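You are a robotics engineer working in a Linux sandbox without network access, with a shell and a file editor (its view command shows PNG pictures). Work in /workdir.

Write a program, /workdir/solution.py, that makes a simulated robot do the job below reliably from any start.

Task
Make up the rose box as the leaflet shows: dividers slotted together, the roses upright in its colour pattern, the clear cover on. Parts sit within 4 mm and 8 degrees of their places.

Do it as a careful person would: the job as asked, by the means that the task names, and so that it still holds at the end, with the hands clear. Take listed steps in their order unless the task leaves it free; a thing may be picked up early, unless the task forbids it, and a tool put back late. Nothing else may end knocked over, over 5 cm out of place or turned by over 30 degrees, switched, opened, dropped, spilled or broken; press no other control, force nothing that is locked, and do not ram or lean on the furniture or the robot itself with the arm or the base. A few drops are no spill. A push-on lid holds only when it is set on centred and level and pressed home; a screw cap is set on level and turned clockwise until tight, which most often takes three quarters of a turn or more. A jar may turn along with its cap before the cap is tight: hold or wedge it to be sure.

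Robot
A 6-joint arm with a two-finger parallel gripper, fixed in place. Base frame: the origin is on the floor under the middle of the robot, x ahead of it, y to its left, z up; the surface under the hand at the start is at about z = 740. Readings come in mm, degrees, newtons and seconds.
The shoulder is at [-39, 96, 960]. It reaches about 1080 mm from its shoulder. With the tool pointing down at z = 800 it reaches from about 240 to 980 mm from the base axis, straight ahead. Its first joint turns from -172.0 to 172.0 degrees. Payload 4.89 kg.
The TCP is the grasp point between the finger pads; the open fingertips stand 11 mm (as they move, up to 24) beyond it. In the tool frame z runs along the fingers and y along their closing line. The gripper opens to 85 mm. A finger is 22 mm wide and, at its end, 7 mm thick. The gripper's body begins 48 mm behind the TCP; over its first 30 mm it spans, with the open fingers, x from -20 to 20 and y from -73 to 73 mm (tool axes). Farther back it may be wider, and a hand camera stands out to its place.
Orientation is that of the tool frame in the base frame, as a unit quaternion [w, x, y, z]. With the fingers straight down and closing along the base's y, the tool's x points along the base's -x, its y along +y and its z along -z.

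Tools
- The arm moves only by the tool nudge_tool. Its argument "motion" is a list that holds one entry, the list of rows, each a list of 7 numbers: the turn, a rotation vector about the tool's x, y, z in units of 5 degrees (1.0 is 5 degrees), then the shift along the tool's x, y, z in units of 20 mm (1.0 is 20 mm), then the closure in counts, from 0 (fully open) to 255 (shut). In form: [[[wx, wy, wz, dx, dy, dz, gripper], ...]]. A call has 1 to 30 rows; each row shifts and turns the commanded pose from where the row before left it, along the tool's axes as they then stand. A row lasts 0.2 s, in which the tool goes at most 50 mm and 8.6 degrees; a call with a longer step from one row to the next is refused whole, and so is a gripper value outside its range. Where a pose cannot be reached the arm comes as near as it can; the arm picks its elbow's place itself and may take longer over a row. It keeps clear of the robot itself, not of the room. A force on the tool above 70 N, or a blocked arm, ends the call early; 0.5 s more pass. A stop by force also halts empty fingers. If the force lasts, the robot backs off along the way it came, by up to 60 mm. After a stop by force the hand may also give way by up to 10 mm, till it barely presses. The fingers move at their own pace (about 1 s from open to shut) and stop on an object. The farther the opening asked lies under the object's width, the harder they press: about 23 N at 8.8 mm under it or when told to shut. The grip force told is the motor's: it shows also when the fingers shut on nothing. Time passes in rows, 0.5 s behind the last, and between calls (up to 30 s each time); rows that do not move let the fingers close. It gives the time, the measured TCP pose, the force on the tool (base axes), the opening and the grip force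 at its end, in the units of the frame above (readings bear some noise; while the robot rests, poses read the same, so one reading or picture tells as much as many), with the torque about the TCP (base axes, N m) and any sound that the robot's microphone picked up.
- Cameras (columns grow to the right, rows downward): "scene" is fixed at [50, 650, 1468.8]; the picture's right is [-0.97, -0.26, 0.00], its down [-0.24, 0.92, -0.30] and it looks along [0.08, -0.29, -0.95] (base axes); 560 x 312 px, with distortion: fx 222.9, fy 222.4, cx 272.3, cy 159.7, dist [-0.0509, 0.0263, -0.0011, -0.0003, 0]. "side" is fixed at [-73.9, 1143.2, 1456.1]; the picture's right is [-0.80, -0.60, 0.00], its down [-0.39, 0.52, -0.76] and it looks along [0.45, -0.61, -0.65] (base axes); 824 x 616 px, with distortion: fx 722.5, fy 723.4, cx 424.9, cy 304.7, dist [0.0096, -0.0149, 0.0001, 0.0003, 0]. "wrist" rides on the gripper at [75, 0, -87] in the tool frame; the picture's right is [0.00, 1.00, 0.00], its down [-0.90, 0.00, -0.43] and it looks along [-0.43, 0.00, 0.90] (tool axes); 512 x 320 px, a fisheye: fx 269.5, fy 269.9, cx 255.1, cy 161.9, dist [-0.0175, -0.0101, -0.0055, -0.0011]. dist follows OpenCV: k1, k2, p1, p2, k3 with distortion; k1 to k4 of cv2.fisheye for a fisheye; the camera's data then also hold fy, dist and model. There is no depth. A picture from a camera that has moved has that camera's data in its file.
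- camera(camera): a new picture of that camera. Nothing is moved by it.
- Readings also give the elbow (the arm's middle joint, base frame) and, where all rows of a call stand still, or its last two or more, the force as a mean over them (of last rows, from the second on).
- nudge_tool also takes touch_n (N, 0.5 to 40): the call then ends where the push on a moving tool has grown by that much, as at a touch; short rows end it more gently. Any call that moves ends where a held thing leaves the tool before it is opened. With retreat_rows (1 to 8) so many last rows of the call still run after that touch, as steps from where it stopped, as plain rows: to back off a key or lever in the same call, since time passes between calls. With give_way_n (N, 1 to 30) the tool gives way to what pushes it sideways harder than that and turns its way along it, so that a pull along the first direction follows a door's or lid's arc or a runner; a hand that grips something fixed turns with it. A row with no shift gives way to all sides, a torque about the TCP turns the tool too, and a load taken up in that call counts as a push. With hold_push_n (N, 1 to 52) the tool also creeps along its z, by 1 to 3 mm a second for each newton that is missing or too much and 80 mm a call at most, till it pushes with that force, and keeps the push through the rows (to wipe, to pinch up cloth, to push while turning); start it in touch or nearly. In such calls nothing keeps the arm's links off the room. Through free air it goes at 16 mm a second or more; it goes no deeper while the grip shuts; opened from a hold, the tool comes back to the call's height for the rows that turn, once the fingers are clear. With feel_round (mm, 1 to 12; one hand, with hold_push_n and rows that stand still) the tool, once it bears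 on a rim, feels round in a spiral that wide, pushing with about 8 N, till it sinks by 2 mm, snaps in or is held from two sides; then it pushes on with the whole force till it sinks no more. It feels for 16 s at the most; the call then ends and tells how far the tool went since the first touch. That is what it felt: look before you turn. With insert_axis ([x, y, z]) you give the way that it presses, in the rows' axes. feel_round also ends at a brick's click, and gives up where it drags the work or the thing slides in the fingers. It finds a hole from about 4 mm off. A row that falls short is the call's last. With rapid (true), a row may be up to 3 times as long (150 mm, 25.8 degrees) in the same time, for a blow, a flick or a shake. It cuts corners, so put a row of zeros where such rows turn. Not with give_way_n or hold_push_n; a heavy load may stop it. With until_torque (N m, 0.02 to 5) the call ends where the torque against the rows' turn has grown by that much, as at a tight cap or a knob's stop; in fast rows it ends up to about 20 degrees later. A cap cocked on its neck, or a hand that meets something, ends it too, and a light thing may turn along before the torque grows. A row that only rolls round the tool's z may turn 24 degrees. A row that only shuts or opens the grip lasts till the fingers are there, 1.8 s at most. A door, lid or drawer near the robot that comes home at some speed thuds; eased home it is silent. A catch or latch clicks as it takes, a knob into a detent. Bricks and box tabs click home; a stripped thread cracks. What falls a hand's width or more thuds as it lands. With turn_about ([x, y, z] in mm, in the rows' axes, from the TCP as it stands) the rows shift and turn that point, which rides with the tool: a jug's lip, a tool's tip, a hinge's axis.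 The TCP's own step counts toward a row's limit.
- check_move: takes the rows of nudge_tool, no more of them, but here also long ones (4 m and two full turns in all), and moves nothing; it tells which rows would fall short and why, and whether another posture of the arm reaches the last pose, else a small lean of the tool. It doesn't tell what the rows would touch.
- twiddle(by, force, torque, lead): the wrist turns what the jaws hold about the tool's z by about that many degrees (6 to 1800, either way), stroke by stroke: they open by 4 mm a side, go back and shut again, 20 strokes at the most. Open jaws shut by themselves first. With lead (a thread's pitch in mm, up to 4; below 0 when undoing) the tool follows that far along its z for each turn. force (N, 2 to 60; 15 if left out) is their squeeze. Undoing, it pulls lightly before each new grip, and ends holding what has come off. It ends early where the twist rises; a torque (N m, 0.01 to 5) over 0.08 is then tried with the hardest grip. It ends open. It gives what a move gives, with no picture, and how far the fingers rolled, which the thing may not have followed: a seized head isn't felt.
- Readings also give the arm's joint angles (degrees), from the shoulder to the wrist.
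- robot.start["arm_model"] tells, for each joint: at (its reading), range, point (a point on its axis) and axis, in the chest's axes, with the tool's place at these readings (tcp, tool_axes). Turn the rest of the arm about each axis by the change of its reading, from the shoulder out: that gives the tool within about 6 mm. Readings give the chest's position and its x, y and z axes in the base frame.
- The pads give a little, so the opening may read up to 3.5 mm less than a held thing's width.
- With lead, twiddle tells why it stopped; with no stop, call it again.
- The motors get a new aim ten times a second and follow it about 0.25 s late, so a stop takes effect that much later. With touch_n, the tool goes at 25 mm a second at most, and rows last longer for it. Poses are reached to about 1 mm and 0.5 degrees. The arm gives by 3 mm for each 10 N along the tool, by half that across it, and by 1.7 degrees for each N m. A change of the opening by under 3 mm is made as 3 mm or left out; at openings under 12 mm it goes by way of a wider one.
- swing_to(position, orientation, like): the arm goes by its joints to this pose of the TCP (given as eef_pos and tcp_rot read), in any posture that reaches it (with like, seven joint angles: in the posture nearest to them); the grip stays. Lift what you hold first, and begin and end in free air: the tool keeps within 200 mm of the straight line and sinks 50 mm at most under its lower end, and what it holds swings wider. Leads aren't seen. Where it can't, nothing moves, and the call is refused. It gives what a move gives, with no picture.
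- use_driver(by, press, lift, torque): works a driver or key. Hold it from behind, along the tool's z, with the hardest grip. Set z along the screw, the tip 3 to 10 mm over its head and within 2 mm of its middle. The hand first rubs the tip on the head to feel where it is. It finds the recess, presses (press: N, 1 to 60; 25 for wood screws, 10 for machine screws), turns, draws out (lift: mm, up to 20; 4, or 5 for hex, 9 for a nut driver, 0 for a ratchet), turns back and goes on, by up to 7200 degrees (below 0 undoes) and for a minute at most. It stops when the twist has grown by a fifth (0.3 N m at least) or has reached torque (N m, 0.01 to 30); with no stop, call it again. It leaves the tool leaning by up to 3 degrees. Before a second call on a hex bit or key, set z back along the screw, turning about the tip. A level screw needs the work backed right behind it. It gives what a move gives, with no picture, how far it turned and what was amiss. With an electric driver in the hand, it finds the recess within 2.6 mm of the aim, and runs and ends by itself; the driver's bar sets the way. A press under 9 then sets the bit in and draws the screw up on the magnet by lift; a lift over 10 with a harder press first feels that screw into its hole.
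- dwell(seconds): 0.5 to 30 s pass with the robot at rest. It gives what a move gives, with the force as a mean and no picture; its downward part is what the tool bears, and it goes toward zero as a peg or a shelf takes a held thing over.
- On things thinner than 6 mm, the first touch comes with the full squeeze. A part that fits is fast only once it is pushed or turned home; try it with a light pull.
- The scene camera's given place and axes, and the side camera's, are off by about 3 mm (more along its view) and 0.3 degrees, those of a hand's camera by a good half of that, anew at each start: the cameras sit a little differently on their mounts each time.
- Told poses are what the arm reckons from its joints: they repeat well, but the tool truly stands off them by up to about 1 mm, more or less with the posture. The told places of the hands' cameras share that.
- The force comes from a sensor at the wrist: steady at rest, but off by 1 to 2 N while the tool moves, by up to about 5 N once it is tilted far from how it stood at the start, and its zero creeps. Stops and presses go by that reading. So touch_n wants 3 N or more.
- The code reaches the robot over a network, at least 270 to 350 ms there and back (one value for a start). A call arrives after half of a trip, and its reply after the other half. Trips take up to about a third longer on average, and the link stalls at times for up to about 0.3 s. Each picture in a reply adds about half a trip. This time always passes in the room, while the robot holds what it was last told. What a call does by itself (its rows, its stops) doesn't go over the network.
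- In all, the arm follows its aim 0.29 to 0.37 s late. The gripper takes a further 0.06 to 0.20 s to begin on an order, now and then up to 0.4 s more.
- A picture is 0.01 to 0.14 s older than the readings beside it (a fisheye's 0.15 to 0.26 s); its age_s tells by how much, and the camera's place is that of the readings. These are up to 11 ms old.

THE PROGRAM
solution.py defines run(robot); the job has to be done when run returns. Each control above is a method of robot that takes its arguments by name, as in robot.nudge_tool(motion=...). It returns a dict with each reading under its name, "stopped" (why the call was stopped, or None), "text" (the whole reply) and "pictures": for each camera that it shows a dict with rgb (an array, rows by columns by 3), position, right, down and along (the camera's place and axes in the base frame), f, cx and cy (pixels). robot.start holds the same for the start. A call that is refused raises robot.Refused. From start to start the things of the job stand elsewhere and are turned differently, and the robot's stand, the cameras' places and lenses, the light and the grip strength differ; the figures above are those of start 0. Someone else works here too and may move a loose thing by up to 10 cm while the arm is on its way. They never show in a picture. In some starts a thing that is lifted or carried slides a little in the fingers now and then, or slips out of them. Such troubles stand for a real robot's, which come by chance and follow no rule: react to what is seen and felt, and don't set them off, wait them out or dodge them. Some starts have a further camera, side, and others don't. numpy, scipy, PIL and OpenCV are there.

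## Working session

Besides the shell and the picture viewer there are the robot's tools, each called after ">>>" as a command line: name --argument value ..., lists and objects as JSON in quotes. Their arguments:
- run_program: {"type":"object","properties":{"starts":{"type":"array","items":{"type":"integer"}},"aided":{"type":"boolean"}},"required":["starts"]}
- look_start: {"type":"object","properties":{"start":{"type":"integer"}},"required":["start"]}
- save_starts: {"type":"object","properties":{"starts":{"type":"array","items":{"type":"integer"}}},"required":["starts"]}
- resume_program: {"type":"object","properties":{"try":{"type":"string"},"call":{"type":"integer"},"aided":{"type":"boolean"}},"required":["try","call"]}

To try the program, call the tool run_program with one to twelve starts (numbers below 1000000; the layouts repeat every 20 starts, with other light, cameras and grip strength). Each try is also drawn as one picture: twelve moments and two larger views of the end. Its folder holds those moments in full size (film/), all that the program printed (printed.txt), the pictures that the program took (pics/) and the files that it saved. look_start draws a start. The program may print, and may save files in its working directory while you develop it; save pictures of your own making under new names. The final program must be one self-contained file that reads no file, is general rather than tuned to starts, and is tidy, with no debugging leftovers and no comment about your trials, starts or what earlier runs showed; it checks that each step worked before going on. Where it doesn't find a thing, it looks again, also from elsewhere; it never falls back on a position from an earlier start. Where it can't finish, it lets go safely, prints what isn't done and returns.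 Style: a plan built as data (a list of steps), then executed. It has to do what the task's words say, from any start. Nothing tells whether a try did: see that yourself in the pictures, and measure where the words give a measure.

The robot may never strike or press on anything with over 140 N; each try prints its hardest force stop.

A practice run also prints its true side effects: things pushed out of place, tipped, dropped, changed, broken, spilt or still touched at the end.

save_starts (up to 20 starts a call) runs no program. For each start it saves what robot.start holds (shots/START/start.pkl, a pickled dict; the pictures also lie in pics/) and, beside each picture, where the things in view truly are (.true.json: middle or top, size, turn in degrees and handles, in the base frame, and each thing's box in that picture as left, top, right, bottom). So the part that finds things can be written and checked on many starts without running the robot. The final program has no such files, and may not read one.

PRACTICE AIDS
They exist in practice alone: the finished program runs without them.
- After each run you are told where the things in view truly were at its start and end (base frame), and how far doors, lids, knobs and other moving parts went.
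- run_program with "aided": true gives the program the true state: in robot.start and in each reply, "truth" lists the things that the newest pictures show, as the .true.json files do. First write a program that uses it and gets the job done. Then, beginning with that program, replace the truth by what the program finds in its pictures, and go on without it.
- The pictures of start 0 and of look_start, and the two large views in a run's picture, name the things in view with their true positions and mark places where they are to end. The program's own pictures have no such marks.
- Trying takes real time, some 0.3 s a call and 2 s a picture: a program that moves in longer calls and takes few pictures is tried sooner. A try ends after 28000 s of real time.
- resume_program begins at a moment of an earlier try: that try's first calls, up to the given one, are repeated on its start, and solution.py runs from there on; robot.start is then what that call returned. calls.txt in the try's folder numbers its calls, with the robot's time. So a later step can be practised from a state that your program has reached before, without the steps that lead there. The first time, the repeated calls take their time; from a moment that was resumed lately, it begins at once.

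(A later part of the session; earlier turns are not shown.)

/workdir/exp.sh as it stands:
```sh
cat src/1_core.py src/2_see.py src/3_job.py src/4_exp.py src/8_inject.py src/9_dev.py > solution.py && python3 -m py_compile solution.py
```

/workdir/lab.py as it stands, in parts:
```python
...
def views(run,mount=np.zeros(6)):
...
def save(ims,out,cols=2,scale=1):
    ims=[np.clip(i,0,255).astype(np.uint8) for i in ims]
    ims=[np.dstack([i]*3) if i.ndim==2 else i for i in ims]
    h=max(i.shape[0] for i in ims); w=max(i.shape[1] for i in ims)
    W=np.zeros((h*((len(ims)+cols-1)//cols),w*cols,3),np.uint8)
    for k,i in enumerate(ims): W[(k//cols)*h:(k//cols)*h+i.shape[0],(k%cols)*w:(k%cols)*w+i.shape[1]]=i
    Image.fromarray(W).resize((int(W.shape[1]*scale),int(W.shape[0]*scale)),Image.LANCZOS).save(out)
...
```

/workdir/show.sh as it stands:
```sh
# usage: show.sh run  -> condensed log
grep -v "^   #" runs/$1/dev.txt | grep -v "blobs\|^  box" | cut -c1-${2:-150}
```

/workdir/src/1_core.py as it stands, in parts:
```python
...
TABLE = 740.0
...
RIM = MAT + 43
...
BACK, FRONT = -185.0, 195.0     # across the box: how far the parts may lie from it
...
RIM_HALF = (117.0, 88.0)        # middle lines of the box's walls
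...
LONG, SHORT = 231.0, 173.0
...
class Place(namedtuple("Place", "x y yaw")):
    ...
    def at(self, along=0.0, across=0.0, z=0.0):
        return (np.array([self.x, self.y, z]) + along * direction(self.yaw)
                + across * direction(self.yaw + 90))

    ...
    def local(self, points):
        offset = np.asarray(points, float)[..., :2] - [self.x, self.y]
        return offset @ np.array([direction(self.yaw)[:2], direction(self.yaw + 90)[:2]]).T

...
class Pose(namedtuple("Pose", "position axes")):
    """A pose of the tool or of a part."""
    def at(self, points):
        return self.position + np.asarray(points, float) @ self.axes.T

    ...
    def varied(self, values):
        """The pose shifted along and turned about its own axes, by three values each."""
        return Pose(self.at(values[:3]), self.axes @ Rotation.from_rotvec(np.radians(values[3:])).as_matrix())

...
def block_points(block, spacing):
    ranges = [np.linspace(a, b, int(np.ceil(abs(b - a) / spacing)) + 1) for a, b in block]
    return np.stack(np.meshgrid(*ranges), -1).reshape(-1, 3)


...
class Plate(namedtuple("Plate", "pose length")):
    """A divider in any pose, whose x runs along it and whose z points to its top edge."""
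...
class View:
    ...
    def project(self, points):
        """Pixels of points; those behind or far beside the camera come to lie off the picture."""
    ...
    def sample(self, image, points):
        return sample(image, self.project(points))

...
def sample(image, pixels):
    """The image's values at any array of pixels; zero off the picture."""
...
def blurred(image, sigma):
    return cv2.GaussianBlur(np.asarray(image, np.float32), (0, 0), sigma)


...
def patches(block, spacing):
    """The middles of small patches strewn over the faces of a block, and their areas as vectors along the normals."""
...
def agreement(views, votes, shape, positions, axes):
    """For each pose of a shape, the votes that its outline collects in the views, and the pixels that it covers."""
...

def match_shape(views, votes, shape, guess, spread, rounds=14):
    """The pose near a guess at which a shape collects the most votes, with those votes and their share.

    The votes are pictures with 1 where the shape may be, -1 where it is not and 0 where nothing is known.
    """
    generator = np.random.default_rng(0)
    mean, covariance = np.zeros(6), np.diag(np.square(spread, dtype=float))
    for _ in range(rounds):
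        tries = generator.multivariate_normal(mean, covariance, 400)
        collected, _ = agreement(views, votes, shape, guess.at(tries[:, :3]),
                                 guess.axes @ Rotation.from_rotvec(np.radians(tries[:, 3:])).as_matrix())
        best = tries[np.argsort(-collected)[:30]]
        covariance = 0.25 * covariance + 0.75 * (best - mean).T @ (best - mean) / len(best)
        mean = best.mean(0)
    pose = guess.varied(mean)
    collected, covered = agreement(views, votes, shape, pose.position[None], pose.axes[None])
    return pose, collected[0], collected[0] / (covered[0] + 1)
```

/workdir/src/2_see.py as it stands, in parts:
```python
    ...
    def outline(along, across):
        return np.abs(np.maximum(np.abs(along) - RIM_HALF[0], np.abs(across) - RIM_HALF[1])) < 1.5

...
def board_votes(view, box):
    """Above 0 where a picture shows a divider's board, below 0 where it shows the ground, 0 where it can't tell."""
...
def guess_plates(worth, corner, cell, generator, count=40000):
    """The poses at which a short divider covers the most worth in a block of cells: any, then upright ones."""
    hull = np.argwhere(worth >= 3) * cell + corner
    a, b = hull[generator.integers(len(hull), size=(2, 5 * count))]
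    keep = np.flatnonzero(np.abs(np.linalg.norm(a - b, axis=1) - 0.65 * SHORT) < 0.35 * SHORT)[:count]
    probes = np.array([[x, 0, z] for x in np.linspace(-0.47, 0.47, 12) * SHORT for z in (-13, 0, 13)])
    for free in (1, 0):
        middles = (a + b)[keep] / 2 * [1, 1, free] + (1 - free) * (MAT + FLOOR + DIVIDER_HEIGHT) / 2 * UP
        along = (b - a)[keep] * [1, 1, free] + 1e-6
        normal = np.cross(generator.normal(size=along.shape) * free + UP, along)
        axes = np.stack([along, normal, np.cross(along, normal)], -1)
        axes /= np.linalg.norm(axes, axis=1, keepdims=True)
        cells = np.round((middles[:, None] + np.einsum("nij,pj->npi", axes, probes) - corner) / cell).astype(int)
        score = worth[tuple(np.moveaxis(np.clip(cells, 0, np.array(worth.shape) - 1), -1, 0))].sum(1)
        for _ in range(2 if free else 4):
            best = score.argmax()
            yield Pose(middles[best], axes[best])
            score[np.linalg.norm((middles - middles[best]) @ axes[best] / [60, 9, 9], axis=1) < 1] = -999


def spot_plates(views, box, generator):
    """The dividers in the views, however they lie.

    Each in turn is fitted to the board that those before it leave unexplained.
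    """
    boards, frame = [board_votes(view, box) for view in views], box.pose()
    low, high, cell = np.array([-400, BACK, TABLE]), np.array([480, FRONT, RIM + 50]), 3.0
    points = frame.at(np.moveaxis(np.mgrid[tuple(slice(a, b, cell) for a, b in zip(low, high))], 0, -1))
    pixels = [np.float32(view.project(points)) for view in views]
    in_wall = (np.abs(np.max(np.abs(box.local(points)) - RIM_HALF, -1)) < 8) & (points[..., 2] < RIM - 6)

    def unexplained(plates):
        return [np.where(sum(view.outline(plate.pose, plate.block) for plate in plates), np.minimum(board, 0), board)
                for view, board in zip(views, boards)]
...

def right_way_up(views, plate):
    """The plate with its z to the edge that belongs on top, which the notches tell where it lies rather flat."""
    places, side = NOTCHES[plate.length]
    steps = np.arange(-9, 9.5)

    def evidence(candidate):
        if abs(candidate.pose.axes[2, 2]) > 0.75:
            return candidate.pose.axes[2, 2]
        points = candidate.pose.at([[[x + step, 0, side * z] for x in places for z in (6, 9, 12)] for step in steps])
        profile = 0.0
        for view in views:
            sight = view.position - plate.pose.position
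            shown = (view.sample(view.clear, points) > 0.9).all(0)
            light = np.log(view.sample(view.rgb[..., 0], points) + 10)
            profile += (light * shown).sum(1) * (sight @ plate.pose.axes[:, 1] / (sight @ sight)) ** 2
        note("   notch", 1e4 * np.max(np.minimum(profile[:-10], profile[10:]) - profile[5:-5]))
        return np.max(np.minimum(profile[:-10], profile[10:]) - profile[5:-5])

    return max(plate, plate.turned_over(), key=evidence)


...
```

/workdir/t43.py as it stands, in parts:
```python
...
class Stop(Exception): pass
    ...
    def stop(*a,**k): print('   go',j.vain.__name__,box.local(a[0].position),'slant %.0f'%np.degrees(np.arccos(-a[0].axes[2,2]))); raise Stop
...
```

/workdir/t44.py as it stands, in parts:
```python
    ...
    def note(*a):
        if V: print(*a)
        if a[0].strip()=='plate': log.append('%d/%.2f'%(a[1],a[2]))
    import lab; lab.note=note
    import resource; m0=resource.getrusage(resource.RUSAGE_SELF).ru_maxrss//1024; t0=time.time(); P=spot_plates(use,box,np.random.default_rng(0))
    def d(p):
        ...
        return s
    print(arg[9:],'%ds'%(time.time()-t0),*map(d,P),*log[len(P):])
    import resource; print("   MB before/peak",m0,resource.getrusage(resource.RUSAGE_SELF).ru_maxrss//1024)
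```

```bash
cd /workdir && python3 - <<'EOF'
s=open('t44.py').read()
s=s[:s.index("    import resource; print")]
s=s.replace("import resource; m0=resource.getrusage(resource.RUSAGE_SELF).ru_maxrss//1024; t0=time.time();","import tracemalloc; tracemalloc.start(); t0=time.time();")
s=s.replace("print(arg[9:],'%ds'%(time.time()-t0),","mb=tracemalloc.get_traced_memory()[1]>>20; tracemalloc.stop()\n    print(arg[9:],'%ds %dMB'%(time.time()-t0,mb),")
open('t44.py','w').write(s)
EOF
python3 t44.py 024_start148:0
python3 - <<'EOF'
s=open('/workdir/src/1_core.py').read()
old=s[s.index("def match_shape("):]
new='''def match_shape(views, votes, shape, guess, spread, rounds=14, count=400):
    """The pose near a guess at which a shape collects the most votes, with those votes and their share.

    The votes are pictures with 1 where the shape may be, -1 where it is not and 0 where nothing is known.
    """
    generator = np.random.default_rng(0)
    mean, covariance = np.zeros(6), np.diag(np.square(spread, dtype=float))
    for _ in range(rounds):
        tries = generator.multivariate_normal(mean, covariance, count)
        collected, _ = agreement(views, votes, shape, guess.at(tries[:, :3]),
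                                 guess.axes @ Rotation.from_rotvec(np.radians(tries[:, 3:])).as_matrix())
        best = tries[np.argsort(-collected)[:15 + count // 25]]
        covariance = 0.25 * covariance + 0.75 * (best - mean).T @ (best - mean) / len(best)
        mean = best.mean(0)
    pose = guess.varied(mean)
    collected, covered = agreement(views, votes, shape, pose.position[None], pose.axes[None])
    return pose, collected[0], collected[0] / (covered[0] + 1)
'''
s=s.replace(old,new+"\n" if old.endswith("\n\n") else new)
open('/workdir/src/1_core.py','w').write(s)

s=open('/workdir/src/2_see.py').read()
s=s.replace("""        cells = np.round((middles[:, None] + np.einsum("nij,pj->npi", axes, probes) - corner) / cell).astype(int)
        score = worth[tuple(np.moveaxis(np.clip(cells, 0, np.array(worth.shape) - 1), -1, 0))].sum(1)
""","""        cells = (np.round((middles + axes @ probe - corner) / cell).astype(int) for probe in probes)
        score = sum(worth[tuple(np.clip(at, 0, np.array(worth.shape) - 1).T)] for at in cells)
""")
old=s[s.index("    boards, frame = [board_votes"):s.index("def right_way_up")]
new='''    boards, frame = [np.float32(board_votes(view, box)) for view in views], box.pose()
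    low, cell, worth = np.array([-400, BACK, TABLE]), 3.0, np.zeros((294, 127, 34), np.int16)
    cells = np.argwhere(worth == 0).astype(np.int16)

    def count(votes, test):
        """For each of the cells, the number of views whose vote passes the test."""
        votes = [cv2.dilate(vote, np.ones((3, 3))) for vote in votes]
        parts = (frame.at(low + cell * part) for part in np.array_split(cells, 30))
        return np.concatenate([sum(test(view.sample(vote, part)) for view, vote in zip(views, votes)) for part in parts])

    def unexplained(plates):
        return [np.where(sum(view.outline(plate.pose, plate.block) for plate in plates), np.minimum(board, 0), board)
                for view, board in zip(views, boards)]

    def fit(votes, guess, slack, rounds, free=False):
        pose, total, share = match_shape(views, [blurred(vote, 0.7) for vote in votes], patches(guess.block, 9), guess.pose,
                                         [slack, 2, *((2, 12, 2) if free or not guess.upright else (0, 0, 0)), 1.5], rounds, 150)
        return total, share, guess._replace(pose=pose)

    def merit(match):
        total, share, plate = match
        return total * abs(share) * (plate.pose.at(block_points(plate.block, LONG))[:, 2].min() > TABLE - 2)

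    worth.flat = -np.minimum(count(boards, lambda vote: vote < -1), 3)
    cells = cells[worth.ravel() == 0]
    u, v, z = (low + cell * cells).T
    cells = cells[(np.abs(np.maximum(np.abs(u) - RIM_HALF[0], np.abs(v) - RIM_HALF[1])) > 8) | (z > RIM - 6)]
    plates, left = [], [LONG] * 2 + [SHORT] * 3
    while left:
        votes = unexplained(plates)
        worth[tuple(cells.T)] = np.minimum(count(votes, lambda vote: vote > 0.3), 5)
        if np.sum(worth >= 3) < 100:
            break
        *_, best = max((fit(votes, Plate(Pose(frame.at(guess.position), frame.axes @ guess.axes), SHORT), 8, 6)
                        for guess in guess_plates(worth, low, cell, generator)), key=merit)
        total, share, plate = max((fit(votes, best._replace(length=length), 20, 12) for length in set(left)), key=merit)
        note("   plate", total, share, plate.length, box.local(plate.pose.position), plate.pose.position[2])
        if share < 0.3 or total < 600:
            break
        plates.append(plate)
        left.remove(plate.length)
    for index in [*range(len(plates))] * 2:
        *_, plates[index] = fit(unexplained(plates[:index] + plates[index + 1:]), plates[index], 3, 12, free=True)
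    return [right_way_up(views, plate) for plate in plates]


'''
s=s.replace(old,new)
open('/workdir/src/2_see.py','w').write(s)
EOF
(python3 t44.py 024_start143:0 024_start143:1  024_start143:2 024_start148:0 024_start149:0 024_start151:0 024_start147:0 024_start144:0 > a.txt 2>&1 &  python3 t44.py 022_start102 022_start103 022_start104 022_start105 022_start106 022_start107 022_start108 022_start109 022_start110 022_start115 > b.txt 2>&1; wait); cat a.txt b.txt | cut -c1-200 | head -30
```

```text
148:0 100s 496MB L(-9,-25,791|10,0) L(288,-93,766|0,0) s(286,-15,767|0,1) s(286,-68,768|0,-1) s(286,-41,768|0,-1)
143:0 26s 81MB L(286,-109,764|1,84) s(287,-15,767|0,0) s(287,-68,768|0,-1) s(285,-41,767|0,1) 592/0.24
143:1 28s 81MB L(286,-112,764|0,88) s(287,-15,767|0,0) s(287,-68,768|-1,-1) s(285,-41,767|0,1) L(286,-93,766|-1,-2)
143:2 29s 81MB L(324,-112,764|0,-88) s(286,-15,767|0,0) s(286,-67,768|0,-1) s(286,-41,767|0,-1) L(288,-93,766|1,1)
148:0 26s 81MB L(-10,-25,791|-10,0) L(288,-93,766|0,0) s(286,-15,767|0,-1) s(286,-68,768|0,-1) s(286,-41,768|0,-1)
149:0 28s 81MB s(273,96,762|0,42) L(287,-94,768|0,0) L(288,-120,767|0,-1) s(287,-41,767|0,-1) s(285,-69,768|0,-2)
151:0 29s 81MB s(20,-10,792|1,-88) L(2,29,772|0,-1) s(287,-44,767|0,2) s(284,-70,767|0,1) L(-3,-28,772|0,4)
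147:0 27s 81MB L(-101,-148,750|-2,-71) s(287,-15,768|0,-1) s(287,-68,769|1,1) L(284,-93,768|0,-1) s(286,-41,768|0,1)
144:0 27s 81MB L(-101,-107,755|1,-75) s(287,-13,767|0,0) L(283,-91,767|0,0) s(284,-66,767|0,-1) s(286,-39,767|0,1)
102 21s 76MB L(285,-80,769|0,63) L(287,-119,768|0,-1) s(287,-15,767|0,0) s(287,-41,767|1,0) s(100,-188,758|0,-9)!198l
103 20s 76MB L(227,-89,788|-11,0) L(-3,-28,773|0,-2) s(288,-15,767|0,0) s(285,-41,766|0,0) s(287,-67,767|0,-1)
104 20s 76MB L(288,-118,767|0,1) L(154,-63,798|17,0) s(286,-14,766|0,0) s(284,-40,767|0,1) s(284,-67,766|0,-1)
105 23s 76MB L(-3,29,772|0,0)!4l s(0,0,794|-10,-1) s(287,-15,766|0,1) L(-3,-28,773|0,3) s(284,-40,767|0,0)
106 20s 75MB L(286,-81,770|-1,-53) L(288,-119,766|0,0) s(287,-15,766|0,0) s(287,-41,767|0,1) s(287,-67,775|1,2)!9s
107 23s 76MB L(2,29,790|-9,1) s(288,-15,767|1,0) L(4,-29,773|0,-3) s(286,-68,767|0,-1) s(285,-41,767|0,-1)
108 22s 76MB L(20,-37,792|-10,-1) L(288,-119,767|0,0) s(287,-15,767|0,0) s(284,-67,767|0,-1) s(285,-41,767|0,-1)
109 22s 76MB L(3,29,791|-10,0) s(286,-14,767|0,1) L(3,-28,773|0,-2) s(287,-40,767|0,-1) s(284,-66,767|0,-2)
110 21s 76MB s(285,-16,767|0,0) L(285,-120,767|0,0) L(293,-94,775|4,-5) s(286,-42,767|1,0) s(286,-69,767|1,1)
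115 19s 75MB s(186,-5,789|22,-55) L(-2,29,772|0,0) s(0,-3,772|0,-2) s(-57,-3,773|0,1) L(-2,-29,773|0,3)
```

```bash
cd /workdir && python3 - <<'EOF'
s=open('/workdir/src/2_see.py').read()
s=s.replace("""        return total * abs(share) * (plate.pose.at(block_points(plate.block, LONG))[:, 2].min() > TABLE - 2)
""","""        lowest = plate.pose.at(block_points(plate.block, LONG))[:, 2].min()
        return total * abs(share) * (lowest > TABLE - 2 and box.local(plate.pose.position)[1] > BACK + 10)
""").replace("SHORT), 8, 6)","SHORT), 8, 8)")
open('/workdir/src/2_see.py','w').write(s)
EOF
python3 t44.py 024_start143:0 > a.txt & python3 t44.py 022_start102; wait; cat a.txt; rm -rf runs/00*/pics runs/01[0-5]*/pics; sh exp.sh
```

```text
102 25s 76MB L(284,-81,772|0,53) L(288,-119,767|0,1) s(285,-15,767|0,0) s(286,-41,767|0,0) s(285,-66,771|-1,0)!5s
143:0 30s 81MB L(286,-109,764|1,84) s(287,-15,767|0,0) s(287,-68,768|0,-1) s(286,-41,767|0,-1) 509/0.20
```

>>> run_program --starts '[180,181,182,183,185,186,195,196]'

```text
start 180: the program ran to its end; ended at 565 s after 284 calls; force stops 0; side effects: none; picture: runs/027_start180/film.png
truly, at the start (base frame, mm): long divider middle [518.0, 710.0, 766.0], turned -90.0 degrees; long divider middle [544.0, 710.0, 766.0], turned -90.0 degrees; short divider middle [440.0, 710.0, 766.0], turned -90.0 degrees; short divider middle [466.0, 710.0, 766.0], turned -90.0 degrees; short divider middle [492.0, 710.0, 766.0], turned -90.0 degrees; red paper rose middle [260.0, 529.0, 777.0], turned -12.0 degrees; pink paper rose middle [386.0, 741.0, 777.0], turned -90.0 degrees; pink paper rose middle [314.0, 876.0, 760.0], turned 29.0 degrees; red paper rose middle [386.0, 617.0, 777.0], turned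 -90.0 degrees; pink paper rose middle [324.0, 679.0, 777.0], turned -90.0 degrees; white paper rose middle [262.0, 741.0, 777.0], turned -90.0 degrees; white paper rose middle [386.0, 803.0, 777.0], turned -90.0 degrees; pink paper rose middle [261.0, 645.0, 777.0], turned 107.0 degrees; red paper rose middle [386.0, 679.0, 777.0], turned -90.0 degrees; pink paper rose middle [263.0, 414.0, 777.0], turned -28.0 degrees; pink paper rose middle [262.0, 803.0, 777.0], turned -90.0 degrees
truly, at the end (base frame, mm): long divider middle [452.0, 425.0, 771.0], turned -90.0 degrees; long divider middle [394.0, 425.0, 771.0], turned -90.0 degrees; short divider middle [423.0, 483.0, 771.0], turned 180.0 degrees; short divider middle [424.0, 367.0, 771.0], turned -180.0 degrees; short divider middle [424.0, 425.0, 771.0], turned -180.0 degrees; red paper rose middle [260.0, 529.0, 777.0], turned -12.0 degrees; pink paper rose middle [386.0, 741.0, 777.0], turned -90.0 degrees; pink paper rose middle [314.0, 876.0, 760.0], turned 29.0 degrees; red paper rose middle [386.0, 617.0, 777.0], turned -90.0 degrees; pink paper rose middle [324.0, 679.0, 777.0], turned -90.0 degrees; white paper rose middle [262.0, 741.0, 777.0], turned -90.0 degrees; white paper rose middle [386.0, 803.0, 777.0], turned -90.0 degrees; pink paper rose middle [261.0, 645.0, 777.0], turned 107.0 degrees; red paper rose middle [386.0, 679.0, 777.0], turned -90.0 degrees; pink paper rose middle [263.0, 414.0, 777.0], turned -28.0 degrees; pink paper rose middle [262.0, 803.0, 777.0], turned -90.0 degrees
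slot in a short divider: stopped in row 1: the held thing left the tool

start 181: the program ran to its end; ended at 2000 s after 1013 calls; force stops 0; side effects: none; picture: runs/027_start181/film.png
truly, at the start (base frame, mm): long divider middle [713.0, 373.0, 766.0], turned -45.0 degrees; long divider middle [731.0, 392.0, 766.0], turned -45.0 degrees; short divider middle [658.0, 318.0, 766.0], turned -45.0 degrees; short divider middle [676.0, 337.0, 766.0], turned -45.0 degrees; short divider middle [694.0, 355.0, 766.0], turned -45.0 degrees; red paper rose middle [554.0, 170.0, 777.0], turned -45.0 degrees; pink paper rose middle [598.0, 302.0, 777.0], turned -45.0 degrees; pink paper rose middle [510.0, 302.0, 777.0], turned -45.0 degrees; red paper rose middle [790.0, -23.0, 777.0], turned 130.0 degrees; pink paper rose middle [615.0, 197.0, 777.0], turned -46.0 degrees; white paper rose middle [510.0, 214.0, 777.0], turned -45.0 degrees; white paper rose middle [554.0, 346.0, 777.0], turned -45.0 degrees; pink paper rose middle [598.0, 127.0, 777.0], turned -45.0 degrees; red paper rose middle [641.0, 258.0, 777.0], turned -45.0 degrees; pink paper rose middle [554.0, 258.0, 777.0], turned -45.0 degrees; pink paper rose middle [450.0, 255.0, 777.0], turned 145.0 degrees
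truly, at the end (base frame, mm): long divider middle [760.0, -91.0, 748.0], turned 135.0 degrees; long divider middle [869.0, 127.0, 771.0], turned -45.0 degrees; short divider middle [658.0, 318.0, 766.0], turned -45.0 degrees; short divider middle [676.0, 337.0, 766.0], turned -45.0 degrees; short divider middle [694.0, 355.0, 766.0], turned -45.0 degrees; red paper rose middle [554.0, 170.0, 777.0], turned -45.0 degrees; pink paper rose middle [598.0, 302.0, 777.0], turned -45.0 degrees; pink paper rose middle [510.0, 302.0, 777.0], turned -45.0 degrees; red paper rose middle [790.0, -23.0, 777.0], turned 130.0 degrees; pink paper rose middle [615.0, 197.0, 777.0], turned -46.0 degrees; white paper rose middle [510.0, 214.0, 777.0], turned -45.0 degrees; white paper rose middle [554.0, 346.0, 777.0], turned -45.0 degrees; pink paper rose middle [598.0, 127.0, 777.0], turned -45.0 degrees; red paper rose middle [641.0, 258.0, 777.0], turned -45.0 degrees; pink paper rose middle [554.0, 258.0, 777.0], turned -45.0 degrees; pink paper rose middle [450.0, 255.0, 777.0], turned 146.0 degrees
slot in a long divider: stopped in row 4: the held thing left the tool
slot in a long divider: stopped in row 1: the held thing left the tool
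stand fallen dividers up: the part isn't in the fingers
slot in a long divider: the part isn't to be seen
slot in a long divider: the part isn't to be seen
stand fallen dividers up: the part isn't in the fingers
stand fallen dividers up: the part isn't in the fingers
stand fallen dividers up: the part isn't in the fingers
stand fallen dividers up: the part isn't in the fingers

start 182: the program ran to its end; ended at 948 s after 448 calls; force stops 0; side effects: none; picture: runs/027_start182/film.png
truly, at the start (base frame, mm): long divider middle [568.0, 710.0, 766.0], turned -90.0 degrees; long divider middle [594.0, 710.0, 766.0], turned -90.0 degrees; short divider middle [490.0, 710.0, 766.0], turned -90.0 degrees; short divider middle [516.0, 710.0, 766.0], turned -90.0 degrees; short divider middle [542.0, 710.0, 766.0], turned -90.0 degrees; red paper rose middle [302.0, 527.0, 777.0], turned 176.0 degrees; pink paper rose middle [436.0, 741.0, 777.0], turned -90.0 degrees; pink paper rose middle [374.0, 803.0, 777.0], turned -90.0 degrees; red paper rose middle [304.0, 325.0, 777.0], turned -29.0 degrees; pink paper rose middle [374.0, 679.0, 777.0], turned -90.0 degrees; white paper rose middle [312.0, 741.0, 777.0], turned -90.0 degrees; white paper rose middle [436.0, 803.0, 777.0], turned -90.0 degrees; pink paper rose middle [282.0, 434.0, 777.0], turned -143.0 degrees; red paper rose middle [436.0, 679.0, 777.0], turned -90.0 degrees; pink paper rose middle [374.0, 741.0, 777.0], turned -90.0 degrees; pink paper rose middle [312.0, 803.0, 777.0], turned -90.0 degrees
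truly, at the end (base frame, mm): long divider middle [495.0, 425.0, 771.0], turned -89.0 degrees; long divider middle [437.0, 424.0, 771.0], turned -89.0 degrees; short divider middle [466.0, 424.0, 771.0], turned -179.0 degrees; short divider middle [467.0, 366.0, 771.0], turned -179.0 degrees; short divider middle [465.0, 482.0, 771.0], turned -179.0 degrees; red paper rose middle [292.0, 523.0, 777.0], turned 177.0 degrees; pink paper rose middle [422.0, 739.0, 777.0], turned -89.0 degrees; pink paper rose middle [359.0, 800.0, 777.0], turned -89.0 degrees; red paper rose middle [297.0, 321.0, 777.0], turned -28.0 degrees; pink paper rose middle [361.0, 676.0, 777.0], turned -89.0 degrees; white paper rose middle [298.0, 737.0, 777.0], turned -89.0 degrees; white paper rose middle [421.0, 801.0, 777.0], turned -89.0 degrees; pink paper rose middle [273.0, 430.0, 777.0], turned -142.0 degrees; red paper rose middle [423.0, 677.0, 777.0], turned -89.0 degrees; pink paper rose middle [360.0, 738.0, 777.0], turned -89.0 degrees; pink paper rose middle [297.0, 799.0, 777.0], turned -89.0 degrees
slot in a long divider: stopped in row 1: the held thing left the tool
stand fallen dividers up: the part isn't in the fingers
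stand fallen dividers up: the part isn't in the fingers
slot in a long divider: stopped in row 1: the held thing left the tool

start 183: the program ran to its end; ended at 1233 s after 553 calls; force stops 0; side effects: none; picture: runs/027_start183/film.png
truly, at the start (base frame, mm): long divider middle [518.0, 710.0, 766.0], turned -90.0 degrees; long divider middle [544.0, 710.0, 766.0], turned -90.0 degrees; short divider middle [440.0, 710.0, 766.0], turned -90.0 degrees; short divider middle [466.0, 710.0, 766.0], turned -90.0 degrees; short divider middle [492.0, 710.0, 766.0], turned -90.0 degrees; red paper rose middle [262.0, 679.0, 777.0], turned -90.0 degrees; pink paper rose middle [386.0, 741.0, 777.0], turned -90.0 degrees; pink paper rose middle [326.0, 828.0, 777.0], turned 9.0 degrees; red paper rose middle [386.0, 617.0, 777.0], turned -90.0 degrees; pink paper rose middle [324.0, 679.0, 777.0], turned -90.0 degrees; white paper rose middle [262.0, 741.0, 777.0], turned -90.0 degrees; white paper rose middle [386.0, 803.0, 777.0], turned -90.0 degrees; pink paper rose middle [253.0, 518.0, 777.0], turned 40.0 degrees; red paper rose middle [386.0, 679.0, 777.0], turned -90.0 degrees; pink paper rose middle [324.0, 741.0, 777.0], turned -90.0 degrees; pink paper rose middle [262.0, 803.0, 777.0], turned -90.0 degrees
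truly, at the end (base frame, mm): long divider middle [454.0, 425.0, 771.0], turned -90.0 degrees; long divider middle [396.0, 425.0, 771.0], turned -90.0 degrees; short divider middle [440.0, 710.0, 766.0], turned -90.0 degrees; short divider middle [466.0, 710.0, 766.0], turned -90.0 degrees; short divider middle [287.0, 339.0, 750.0], turned -90.0 degrees; red paper rose middle [262.0, 679.0, 777.0], turned -90.0 degrees; pink paper rose middle [386.0, 741.0, 777.0], turned -90.0 degrees; pink paper rose middle [326.0, 828.0, 777.0], turned 9.0 degrees; red paper rose middle [386.0, 617.0, 777.0], turned -90.0 degrees; pink paper rose middle [324.0, 679.0, 777.0], turned -90.0 degrees; white paper rose middle [262.0, 741.0, 777.0], turned -90.0 degrees; white paper rose middle [386.0, 803.0, 777.0], turned -90.0 degrees; pink paper rose middle [253.0, 518.0, 777.0], turned 40.0 degrees; red paper rose middle [386.0, 679.0, 777.0], turned -90.0 degrees; pink paper rose middle [324.0, 741.0, 777.0], turned -90.0 degrees; pink paper rose middle [262.0, 803.0, 777.0], turned -90.0 degrees
slot in a short divider: stopped in row 1: the held thing left the tool
stand fallen dividers up: the part isn't in the fingers
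stand fallen dividers up: the part isn't in the fingers
stand fallen dividers up: the part isn't in the fingers
stand fallen dividers up: the part isn't in the fingers
stand fallen dividers up: the part isn't in the fingers

start 185: the program ran to its end; ended at 833 s after 402 calls; force stops 0; side effects: none; picture: runs/027_start185/film.png
truly, at the start (base frame, mm): long divider middle [768.0, -240.0, 766.0], turned -90.0 degrees; long divider middle [794.0, -240.0, 766.0], turned -90.0 degrees; short divider middle [690.0, -240.0, 766.0], turned -90.0 degrees; short divider middle [716.0, -240.0, 766.0], turned -90.0 degrees; short divider middle [742.0, -240.0, 766.0], turned -90.0 degrees; red paper rose middle [512.0, -271.0, 777.0], turned -90.0 degrees; pink paper rose middle [636.0, -209.0, 777.0], turned -90.0 degrees; pink paper rose middle [574.0, -147.0, 777.0], turned -90.0 degrees; red paper rose middle [636.0, -333.0, 777.0], turned -90.0 degrees; pink paper rose middle [527.0, -465.0, 777.0], turned -170.0 degrees; white paper rose middle [512.0, -209.0, 777.0], turned -90.0 degrees; white paper rose middle [636.0, -147.0, 777.0], turned -90.0 degrees; pink paper rose middle [512.0, -333.0, 777.0], turned -90.0 degrees; red paper rose middle [574.0, -344.0, 777.0], turned 160.0 degrees; pink paper rose middle [574.0, -209.0, 777.0], turned -90.0 degrees; pink paper rose middle [511.0, -135.0, 777.0], turned 32.0 degrees
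truly, at the end (base frame, mm): long divider middle [643.0, -524.0, 771.0], turned 90.0 degrees; long divider middle [701.0, -524.0, 771.0], turned -90.0 degrees; short divider middle [672.0, -523.0, 771.0], turned 0.0 degrees; short divider middle [672.0, -466.0, 771.0], turned 0.0 degrees; short divider middle [672.0, -581.0, 771.0], turned 0.0 degrees; red paper rose middle [512.0, -271.0, 777.0], turned -90.0 degrees; pink paper rose middle [636.0, -209.0, 777.0], turned -90.0 degrees; pink paper rose middle [574.0, -147.0, 777.0], turned -90.0 degrees; red paper rose middle [636.0, -333.0, 777.0], turned -90.0 degrees; pink paper rose middle [527.0, -465.0, 777.0], turned -170.0 degrees; white paper rose middle [512.0, -209.0, 777.0], turned -90.0 degrees; white paper rose middle [636.0, -147.0, 777.0], turned -90.0 degrees; pink paper rose middle [512.0, -333.0, 777.0], turned -90.0 degrees; red paper rose middle [574.0, -344.0, 777.0], turned 160.0 degrees; pink paper rose middle [574.0, -209.0, 777.0], turned -90.0 degrees; pink paper rose middle [511.0, -135.0, 777.0], turned 32.0 degrees
slot in a long divider: stopped in row 1: the held thing left the tool
slot in a long divider: stopped in row 1: the held thing left the tool
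slot in a short divider: stopped in row 4: the held thing left the tool

start 186: the program ran to its end; ended at 756 s after 364 calls; force stops 0; side effects: none; picture: runs/027_start186/film.png
truly, at the start (base frame, mm): long divider middle [818.0, -190.0, 766.0], turned -90.0 degrees; long divider middle [844.0, -190.0, 766.0], turned -90.0 degrees; short divider middle [740.0, -190.0, 766.0], turned -90.0 degrees; short divider middle [766.0, -190.0, 766.0], turned -90.0 degrees; short divider middle [792.0, -190.0, 766.0], turned -90.0 degrees; red paper rose middle [587.0, -385.0, 777.0], turned 84.0 degrees; pink paper rose middle [686.0, -159.0, 777.0], turned -90.0 degrees; pink paper rose middle [624.0, -97.0, 777.0], turned -90.0 degrees; red paper rose middle [567.0, -554.0, 777.0], turned 157.0 degrees; pink paper rose middle [624.0, -221.0, 777.0], turned -90.0 degrees; white paper rose middle [558.0, -179.0, 777.0], turned -60.0 degrees; white paper rose middle [686.0, -97.0, 777.0], turned -90.0 degrees; pink paper rose middle [553.0, -262.0, 777.0], turned 147.0 degrees; red paper rose middle [686.0, -221.0, 777.0], turned -90.0 degrees; pink paper rose middle [624.0, -159.0, 777.0], turned -90.0 degrees; pink paper rose middle [549.0, -71.0, 777.0], turned -23.0 degrees
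truly, at the end (base frame, mm): long divider middle [753.0, -475.0, 771.0], turned -90.0 degrees; long divider middle [695.0, -474.0, 771.0], turned -90.0 degrees; short divider middle [724.0, -474.0, 771.0], turned 0.0 degrees; short divider middle [725.0, -532.0, 771.0], turned 0.0 degrees; short divider middle [724.0, -416.0, 771.0], turned 180.0 degrees; red paper rose middle [587.0, -385.0, 777.0], turned 84.0 degrees; pink paper rose middle [686.0, -159.0, 777.0], turned -90.0 degrees; pink paper rose middle [624.0, -97.0, 777.0], turned -90.0 degrees; red paper rose middle [567.0, -554.0, 777.0], turned 157.0 degrees; pink paper rose middle [624.0, -221.0, 777.0], turned -90.0 degrees; white paper rose middle [558.0, -179.0, 777.0], turned -60.0 degrees; white paper rose middle [686.0, -97.0, 777.0], turned -90.0 degrees; pink paper rose middle [553.0, -262.0, 777.0], turned 147.0 degrees; red paper rose middle [686.0, -221.0, 777.0], turned -90.0 degrees; pink paper rose middle [624.0, -159.0, 777.0], turned -90.0 degrees; pink paper rose middle [549.0, -71.0, 777.0], turned -23.0 degrees
slot in a long divider: stopped in row 1: the held thing left the tool
slot in a short divider: stopped in row 1: the held thing left the tool

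start 195: the program ran to its end; ended at 650 s after 326 calls; force stops 0; side effects: none; picture: runs/027_start195/film.png
truly, at the start (base frame, mm): long divider middle [240.0, 768.0, 766.0], turned 0.0 degrees; long divider middle [240.0, 794.0, 766.0], turned 0.0 degrees; short divider middle [240.0, 690.0, 766.0], turned 0.0 degrees; short divider middle [240.0, 716.0, 766.0], turned 0.0 degrees; short divider middle [240.0, 742.0, 766.0], turned 0.0 degrees; red paper rose middle [271.0, 512.0, 777.0], turned 0.0 degrees; pink paper rose middle [209.0, 636.0, 777.0], turned 0.0 degrees; pink paper rose middle [147.0, 574.0, 777.0], turned 0.0 degrees; red paper rose middle [333.0, 636.0, 777.0], turned 0.0 degrees; pink paper rose middle [429.0, 494.0, 777.0], turned -31.0 degrees; white paper rose middle [209.0, 512.0, 777.0], turned 0.0 degrees; white paper rose middle [147.0, 636.0, 777.0], turned 0.0 degrees; pink paper rose middle [345.0, 501.0, 777.0], turned 59.0 degrees; red paper rose middle [271.0, 636.0, 777.0], turned 0.0 degrees; pink paper rose middle [209.0, 574.0, 777.0], turned 0.0 degrees; pink paper rose middle [136.0, 493.0, 777.0], turned -169.0 degrees
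truly, at the end (base frame, mm): long divider middle [524.0, 702.0, 771.0], turned 0.0 degrees; long divider middle [524.0, 644.0, 771.0], turned 0.0 degrees; short divider middle [466.0, 673.0, 771.0], turned 90.0 degrees; short divider middle [582.0, 673.0, 771.0], turned 90.0 degrees; short divider middle [524.0, 673.0, 771.0], turned 90.0 degrees; red paper rose middle [271.0, 512.0, 777.0], turned 0.0 degrees; pink paper rose middle [209.0, 636.0, 777.0], turned 0.0 degrees; pink paper rose middle [147.0, 574.0, 777.0], turned 0.0 degrees; red paper rose middle [333.0, 636.0, 777.0], turned 0.0 degrees; pink paper rose middle [429.0, 494.0, 777.0], turned -31.0 degrees; white paper rose middle [209.0, 512.0, 777.0], turned 0.0 degrees; white paper rose middle [147.0, 636.0, 777.0], turned 0.0 degrees; pink paper rose middle [345.0, 501.0, 777.0], turned 59.0 degrees; red paper rose middle [271.0, 636.0, 777.0], turned 0.0 degrees; pink paper rose middle [209.0, 574.0, 777.0], turned 0.0 degrees; pink paper rose middle [136.0, 493.0, 777.0], turned -169.0 degrees
slot in a long divider: stopped in row 1: the held thing left the tool
slot in a long divider: stopped in row 1: the held thing left the tool

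start 196: the program ran to its end; ended at 1103 s after 512 calls; force stops 0; side effects: none; picture: runs/027_start196/film.png
truly, at the start (base frame, mm): long divider middle [340.0, 568.0, 766.0], turned 0.0 degrees; long divider middle [340.0, 594.0, 766.0], turned 0.0 degrees; short divider middle [340.0, 490.0, 766.0], turned 0.0 degrees; short divider middle [340.0, 516.0, 766.0], turned 0.0 degrees; short divider middle [340.0, 542.0, 766.0], turned 0.0 degrees; red paper rose middle [371.0, 312.0, 777.0], turned 0.0 degrees; pink paper rose middle [309.0, 436.0, 777.0], turned 0.0 degrees; pink paper rose middle [247.0, 374.0, 777.0], turned 0.0 degrees; red paper rose middle [433.0, 436.0, 777.0], turned 0.0 degrees; pink paper rose middle [541.0, 296.0, 777.0], turned 115.0 degrees; white paper rose middle [309.0, 312.0, 777.0], turned 0.0 degrees; white paper rose middle [247.0, 436.0, 777.0], turned 0.0 degrees; pink paper rose middle [774.0, 289.0, 777.0], turned 104.0 degrees; red paper rose middle [371.0, 436.0, 777.0], turned 0.0 degrees; pink paper rose middle [309.0, 374.0, 777.0], turned 0.0 degrees; pink paper rose middle [247.0, 312.0, 777.0], turned 0.0 degrees
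truly, at the end (base frame, mm): long divider middle [625.0, 504.0, 771.0], turned 0.0 degrees; long divider middle [625.0, 445.0, 771.0], turned 0.0 degrees; short divider middle [682.0, 475.0, 771.0], turned -90.0 degrees; short divider middle [566.0, 474.0, 771.0], turned -90.0 degrees; short divider middle [624.0, 475.0, 771.0], turned 90.0 degrees; red paper rose middle [371.0, 312.0, 777.0], turned 0.0 degrees; pink paper rose middle [309.0, 436.0, 777.0], turned 0.0 degrees; pink paper rose middle [247.0, 374.0, 777.0], turned 0.0 degrees; red paper rose middle [433.0, 436.0, 777.0], turned 0.0 degrees; pink paper rose middle [541.0, 296.0, 777.0], turned 115.0 degrees; white paper rose middle [309.0, 312.0, 777.0], turned 0.0 degrees; white paper rose middle [247.0, 436.0, 777.0], turned 0.0 degrees; pink paper rose middle [774.0, 289.0, 777.0], turned 104.0 degrees; red paper rose middle [371.0, 436.0, 777.0], turned 0.0 degrees; pink paper rose middle [309.0, 374.0, 777.0], turned 0.0 degrees; pink paper rose middle [247.0, 312.0, 777.0], turned 0.0 degrees
slot in a short divider: stopped in row 1: the held thing left the tool
stand fallen dividers up: stopped in row 5: the held thing left the tool
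slot in a short divider: stopped in row 1: the held thing left the tool
```

```bash
cd /workdir && for s in 180 181 182 183 185 186 195 196; do echo "== $s"; sh show.sh 027_start$s 150 | grep "^plates\|  stand\|corners\|  drag\|SETBACK\|INJECT" | sed 's/stopped in row/row/; s/the held thing left the tool/left/' | head -14 | cut -c1-110; done
```

```text
== 180
INJECT divider 9 12
SETBACK row 1: left
plates ((173.00 [69.27  0.35] 806.66 [-0.04 -0.    1.  ])) 5
  stand -0.00 18.00 2.21 P(453.3,239.3,179.70)
plates () 5
== 181
SETBACK row 4: left
plates () 5
INJECT divider 3 14
SETBACK row 1: left
plates ((231.00 [278.71 -90.54] 778.36 [-0.    0.01  1.  ])) 5
  stand -105.50 18.00 0.77 P(773.1,-78.9,135.02)
plates ((231.00 [-77.52 195.29] 747.61 [-0.05 -0.88  0.48])) 5
  corners ((-0.64 1 1) (-0.64 1 -1))
SETBACK the part isn't in the fingers
plates () 5
SETBACK the part isn't to be seen
plates () 5
SETBACK the part isn't to be seen
plates ((231.00 [-79.25 197.56] 748.41 [-0.03 -0.78  0.62])) 5
== 182
INJECT divider 2 14
SETBACK row 1: left
plates ((231.00 [ 284.58 -106.34] 771.54 [0.   0.89 0.45]) (231.00 [-335.94   35.35] 805.52 [-0.5   0.65  0.57
  stand -52.75 61.71 23.18 P(490.0,575.8,179.81)
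SETBACK the part isn't in the fingers
plates ((231.00 [ 285.62 -105.83] 771.12 [ 0.01 -0.88  0.47]) (231.00 [-332.67   19.55] 806.44 [ 0.09 -0.62  0
  corners ((-0.64 -1 1) (-0.50 -1 -1))
SETBACK the part isn't in the fingers
plates () 5
INJECT divider 10 14
SETBACK row 1: left
plates ((231.00 [53.79 20.31] 780.81 [-0.21  0.98 -0.03])) 5
  stand -94.95 61.71 52.79 P(596.5,469.5,90.80)
plates () 5
== 183
INJECT divider 11 14
SETBACK row 1: left
plates ((173.00 [34.12 -7.11] 790.68 [-0.22  0.    0.98])) 5
  stand -21.60 18.00 2.38 P(265.4,339.7,90.15)
plates ((173.00 [-89.25 166.97] 762.81 [-0.17  0.98 -0.12])) 5
  stand -82.80 61.71 55.82 P(305.6,460.0,90.20)
SETBACK the part isn't in the fingers
plates ((173.00 [-87.33 141.71] 751.29 [-0.01 -0.99  0.11])) 5
  corners ((-0.56 1 -1) (-0.64 -1 -1))
SETBACK the part isn't in the fingers
plates ((173.00 [-87.77 141.24] 751.86 [0.01 0.99 0.11])) 5
  drag [284.45 336.67 777.57] [-37.99   0.91]
plates ((173.00 [-87.71 141.86] 751.30 [0.02 0.99 0.11])) 5
  corners ((-0.56 1 -1) (-0.64 -1 -1))
== 185
INJECT divider 0 14
SETBACK row 1: left
plates () 5
INJECT divider 4 5
SETBACK row 1: left
plates ((231.00 [ 8.26 29.3 ] 789.57 [-0.17  0.01  0.98])) 5
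  stand -0.00 18.00 9.95 P(804.9,-448.4,90.05)
plates () 5
SETBACK row 4: left
plates () 5
== 186
INJECT divider 13 14
SETBACK row 1: left
plates () 5
INJECT divider 5 14
SETBACK row 1: left
plates ((173.00 [176.25 -19.47] 790.68 [-0.05 -1.    0.  ])) 5
  stand -13.95 61.71 50.52 P(540.3,-429.1,89.73)
plates ((173.00 [ 49.1  187.83] 770.14 [0.03 0.36 0.93])) 5
  stand 0.00 18.00 21.06 P(764.8,-314.2,179.85)
plates () 4
== 195
INJECT divider 2 14
SETBACK row 1: left
plates () 5
INJECT divider 1 5
SETBACK row 1: left
plates ((231.00 [ -1.69 -29.86] 796.41 [ 0.1  -0.03  0.99])) 5
  stand -0.00 18.00 6.14 P(690.3,505.1,179.96)
plates () 5
== 196
INJECT divider 6 15
SETBACK row 1: left
plates ((173.00 [192.43 -28.6 ] 789.77 [ 0.27 -0.    0.96])) 5
  stand 29.25 18.00 0.61 P(493.5,349.5,180.20)
SETBACK row 5: left
plates ((173.00 [191.46 -28.44] 789.47 [ 0.28 -0.    0.96])) 5
  drag [432.27 502.09 815.19] [38.    0.17]
plates ((173.00 [193.5  -28.45] 789.10 [ 0.26 -0.01  0.96])) 5
  stand 6.30 18.00 0.49 P(498.2,349.4,180.29)
plates () 5
INJECT divider 0 16
SETBACK row 1: left
plates ((173.00 [-55.86   0.1 ] 806.69 [0.04 0.01 1.  ])) 5
  stand -7.65 18.00 2.66 P(518.8,604.6,180.20)
```

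```bash
cd /workdir && grep -A9 "corners" runs/027_start183/dev.txt | head -34 | cut -c1-150
```

```text
  corners ((-0.56 1 -1) (-0.64 -1 -1))
   #237 t 506.90 [278.9, 268.4, 797.6] F [0.9, 0.3, -0.2] M [-0.06, 0.11, 0.02] w 43.50 0.10   
   #238 t 510.20 [280.7, 268.5, 772.6] F [0.8, 1.1, 2.1] M [-0.11, 0.08, 0.01] w 43.50 0.10 {'touch_n': 3} stopped in row 12: the force on the tool ch
   #239 t 511.40 [280.5, 268.3, 773.7] F [0.5, 0.6, 0.1] M [-0.07, 0.08, -0.01] w 43.50 0.20 {'touch_n': 4}  
   #240 t 513.00 [280.7, 268.3, 774.9] F [0.5, 0.5, 3.2] M [-0.08, 0.12, 0.01] w 28.80 0.40   
   #241 t 515.20 [280.7, 268.3, 774.9] F [0.4, 0.4, 3.3] M [-0.07, 0.11, -0.01] w 28.80 0.30   
SETBACK the part isn't in the fingers
   #242 t 516.60 [280.6, 268.4, 773.9] F [0.6, 0.5, -0.3] M [-0.04, 0.07, -0.01] w 42.90 0.10   
   #243 t 518.20 [280.2, 268.3, 813.7] F [0.3, 1.0, -1.1] M [-0.14, 0.03, -0.02] w 42.90 0.10   
   #244 t 519.80 [280.2, 268.2, 900.1] F [0.7, 0.8, -0.3] M [-0.12, 0.09, -0.02] w 42.90 0.00   
--
  corners ((-0.56 1 -1) (-0.64 -1 -1))
   #339 t 742.80 [280.0, 275.2, 798.0] F [0.6, 0.2, -0.1] M [-0.03, 0.08, 0.02] w 43.20 0.10   
   #340 t 746.10 [281.5, 275.4, 772.7] F [1.2, 0.8, 0.7] M [-0.07, 0.14, 0.0] w 43.20 0.10 {'touch_n': 3} stopped in row 12: the force on the tool cha
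   #341 t 747.30 [281.4, 275.1, 773.7] F [0.5, 0.2, -0.7] M [0.0, 0.07, 0.0] w 43.20 0.10 {'touch_n': 4}  
   #342 t 748.90 [281.3, 275.4, 774.9] F [-0.4, 0.8, 3.0] M [-0.09, 0.08, -0.01] w 29.70 0.70   
   #343 t 751.10 [281.3, 275.4, 774.9] F [-0.3, 0.3, 2.7] M [-0.04, 0.1, -0.01] w 29.70 0.20   
SETBACK the part isn't in the fingers
   #344 t 752.70 [281.2, 275.6, 773.7] F [0.2, -0.2, -0.4] M [0.05, 0.02, 0.0] w 43.50 0.00   
   #345 t 754.30 [281.2, 275.1, 814.0] F [0.8, 0.5, -0.9] M [-0.05, 0.09, -0.01] w 43.50 0.00   
   #346 t 755.90 [281.7, 275.4, 900.5] F [0.0, 0.0, -0.2] M [0.02, -0.01, -0.01] w 43.50 0.10   
--
  corners ((-0.56 1 -1) (-0.64 -1 -1))
   #441 t 977.60 [282.0, 266.6, 799.1] F [0.1, 0.0, -0.3] M [0.02, 0.01, 0.01] w 42.90 0.10   
   #442 t 981.20 [283.8, 267.1, 772.6] F [0.3, 0.4, 0.4] M [-0.06, 0.03, 0.02] w 42.90 0.20 {'touch_n': 3} stopped in row 13: the force on the tool ch
   #443 t 982.40 [283.9, 267.2, 773.5] F [0.1, 0.7, 0.1] M [-0.08, 0.03, 0.0] w 42.90 0.10 {'touch_n': 4}  
   #444 t 984.60 [284.4, 267.0, 775.6] F [-0.5, 1.0, 6.4] M [-0.13, 0.13, -0.01] w 29.70 1.30   
   #445 t 986.90 [284.4, 267.0, 775.6] F [-0.6, 0.6, 6.5] M [-0.08, 0.12, 0.0] w 29.70 0.40   
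SETBACK the part isn't in the fingers
   #446 t 989.30 [284.2, 267.1, 776.3] F [0.0, 0.2, -0.4] M [-0.02, 0.01, -0.01] w 43.20 0.00   
   #447 t 990.90 [283.6, 267.4, 813.6] F [-0.1, -0.3, -0.4] M [0.07, -0.02, -0.02] w 43.20 0.10   
   #448 t 992.50 [283.5, 266.9, 900.3] F [0.0, -0.1, -0.7] M [0.03, 0.01, -0.01] w 43.20 0.10   
--
  corners ((-0.56 1 -1) (-0.64 -1 -1))
```

```bash
cd /workdir && for s in 181 183 186; do grep -m1 -A11 "^  stand" runs/027_start$s/dev.txt | tail -6 | cut -c1-125; echo; done; cat > t49.py <<'EOF'
# montage of the views nearest to given points after given call numbers: run:call:x,y
from lab import *
ims=[]
for a in sys.argv[1:]:
    r,n,xy=a.split(':'); p=np.array([*eval(xy),765.]); vs=[v for v in views(r) if int(n)<v.log['n']<int(n)+50]
    for v in sorted(vs,key=lambda v:np.linalg.norm(v.project(p)-[256,120])+np.linalg.norm(v.position-p))[:2]:
        im=np.ascontiguousarray(np.clip(v.rgb*1.2,0,255).astype(np.uint8)); cv2.circle(im,tuple(int(x) for x in v.project(p)),4,(255,0,255),-1); ims.append(im)
save(ims,'o.png')
EOF
```

```text
   #143 t 307.10 [789.7, 292.4, 846.8] F [0.1, -0.3, -0.6] M [0.07, -0.01, -0.01] w 2.80 31.60   
   #144 t 314.10 [699.8, -5.9, 904.3] F [0.5, -0.7, 0.9] M [0.11, 0.06, 0.0] w 2.80 31.10   
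   #145 t 316.00 [699.5, -6.0, 823.6] F [0.2, -0.7, 0.8] M [0.09, 0.04, 0.02] w 2.80 31.80   
   #146 t 319.30 [699.3, -5.4, 794.8] F [0.7, -0.8, 1.1] M [-0.05, -0.08, 0.01] w 2.80 31.20 {'touch_n': 7} stopped in row 12
   #147 t 320.90 [699.4, -5.6, 794.9] F [0.3, -0.7, 0.3] M [0.1, 0.05, 0.03] w 20.00 0.10   
   #148 t 322.60 [700.0, -5.4, 834.5] F [0.6, -0.7, 0.0] M [0.12, 0.07, 0.0] w 20.00 0.10   

   #136 t 278.40 [265.3, 361.3, 818.0] F [0.8, -0.3, 0.3] M [0.06, 0.11, 0.0] w 2.70 17.90   
   #137 t 281.50 [265.4, 361.9, 792.8] F [0.3, -0.8, 0.0] M [0.13, 0.05, -0.01] w 2.70 18.00 {'touch_n': 7} stopped in row 11
   #138 t 283.10 [264.8, 361.1, 793.0] F [1.0, -0.3, -0.4] M [0.02, 0.14, -0.03] w 20.10 0.00   
   #139 t 284.70 [265.1, 361.5, 833.3] F [1.5, -0.8, -0.7] M [0.1, 0.22, -0.06] w 20.10 0.10   
   #140 t 289.10 [420.7, 425.2, 899.1] F [0.6, -0.1, 0.2] M [0.02, 0.1, 0.0] w 84.90 0.20   
   #141 picture wrist

   #173 t 356.70 [541.0, -443.1, 811.0] F [-0.4, 0.5, 1.0] M [-0.12, -0.02, 0.01] w 2.80 22.00   
   #174 t 358.70 [541.0, -442.6, 801.7] F [-0.5, 0.1, -0.1] M [-0.02, -0.04, -0.02] w 2.80 22.50 {'touch_n': 7} stopped in ro
   #175 t 360.10 [541.0, -442.8, 802.0] F [-0.5, -0.3, 0.3] M [0.02, -0.03, -0.01] w 20.00 0.10   
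   #176 t 361.60 [540.6, -442.4, 841.6] F [-0.3, 0.5, 0.0] M [-0.09, -0.01, 0.0] w 20.00 0.00   
   #177 t 366.00 [721.0, -474.9, 899.8] F [-1.2, -0.6, 0.4] M [0.05, -0.14, 0.0] w 85.30 0.10   
   #178 picture wrist
```

```bash
cd /workdir && python3 t49.py 027_start181:148:773,-79 027_start183:139:265,340 027_start186:176:540,-429
```

```text
(no output)
```

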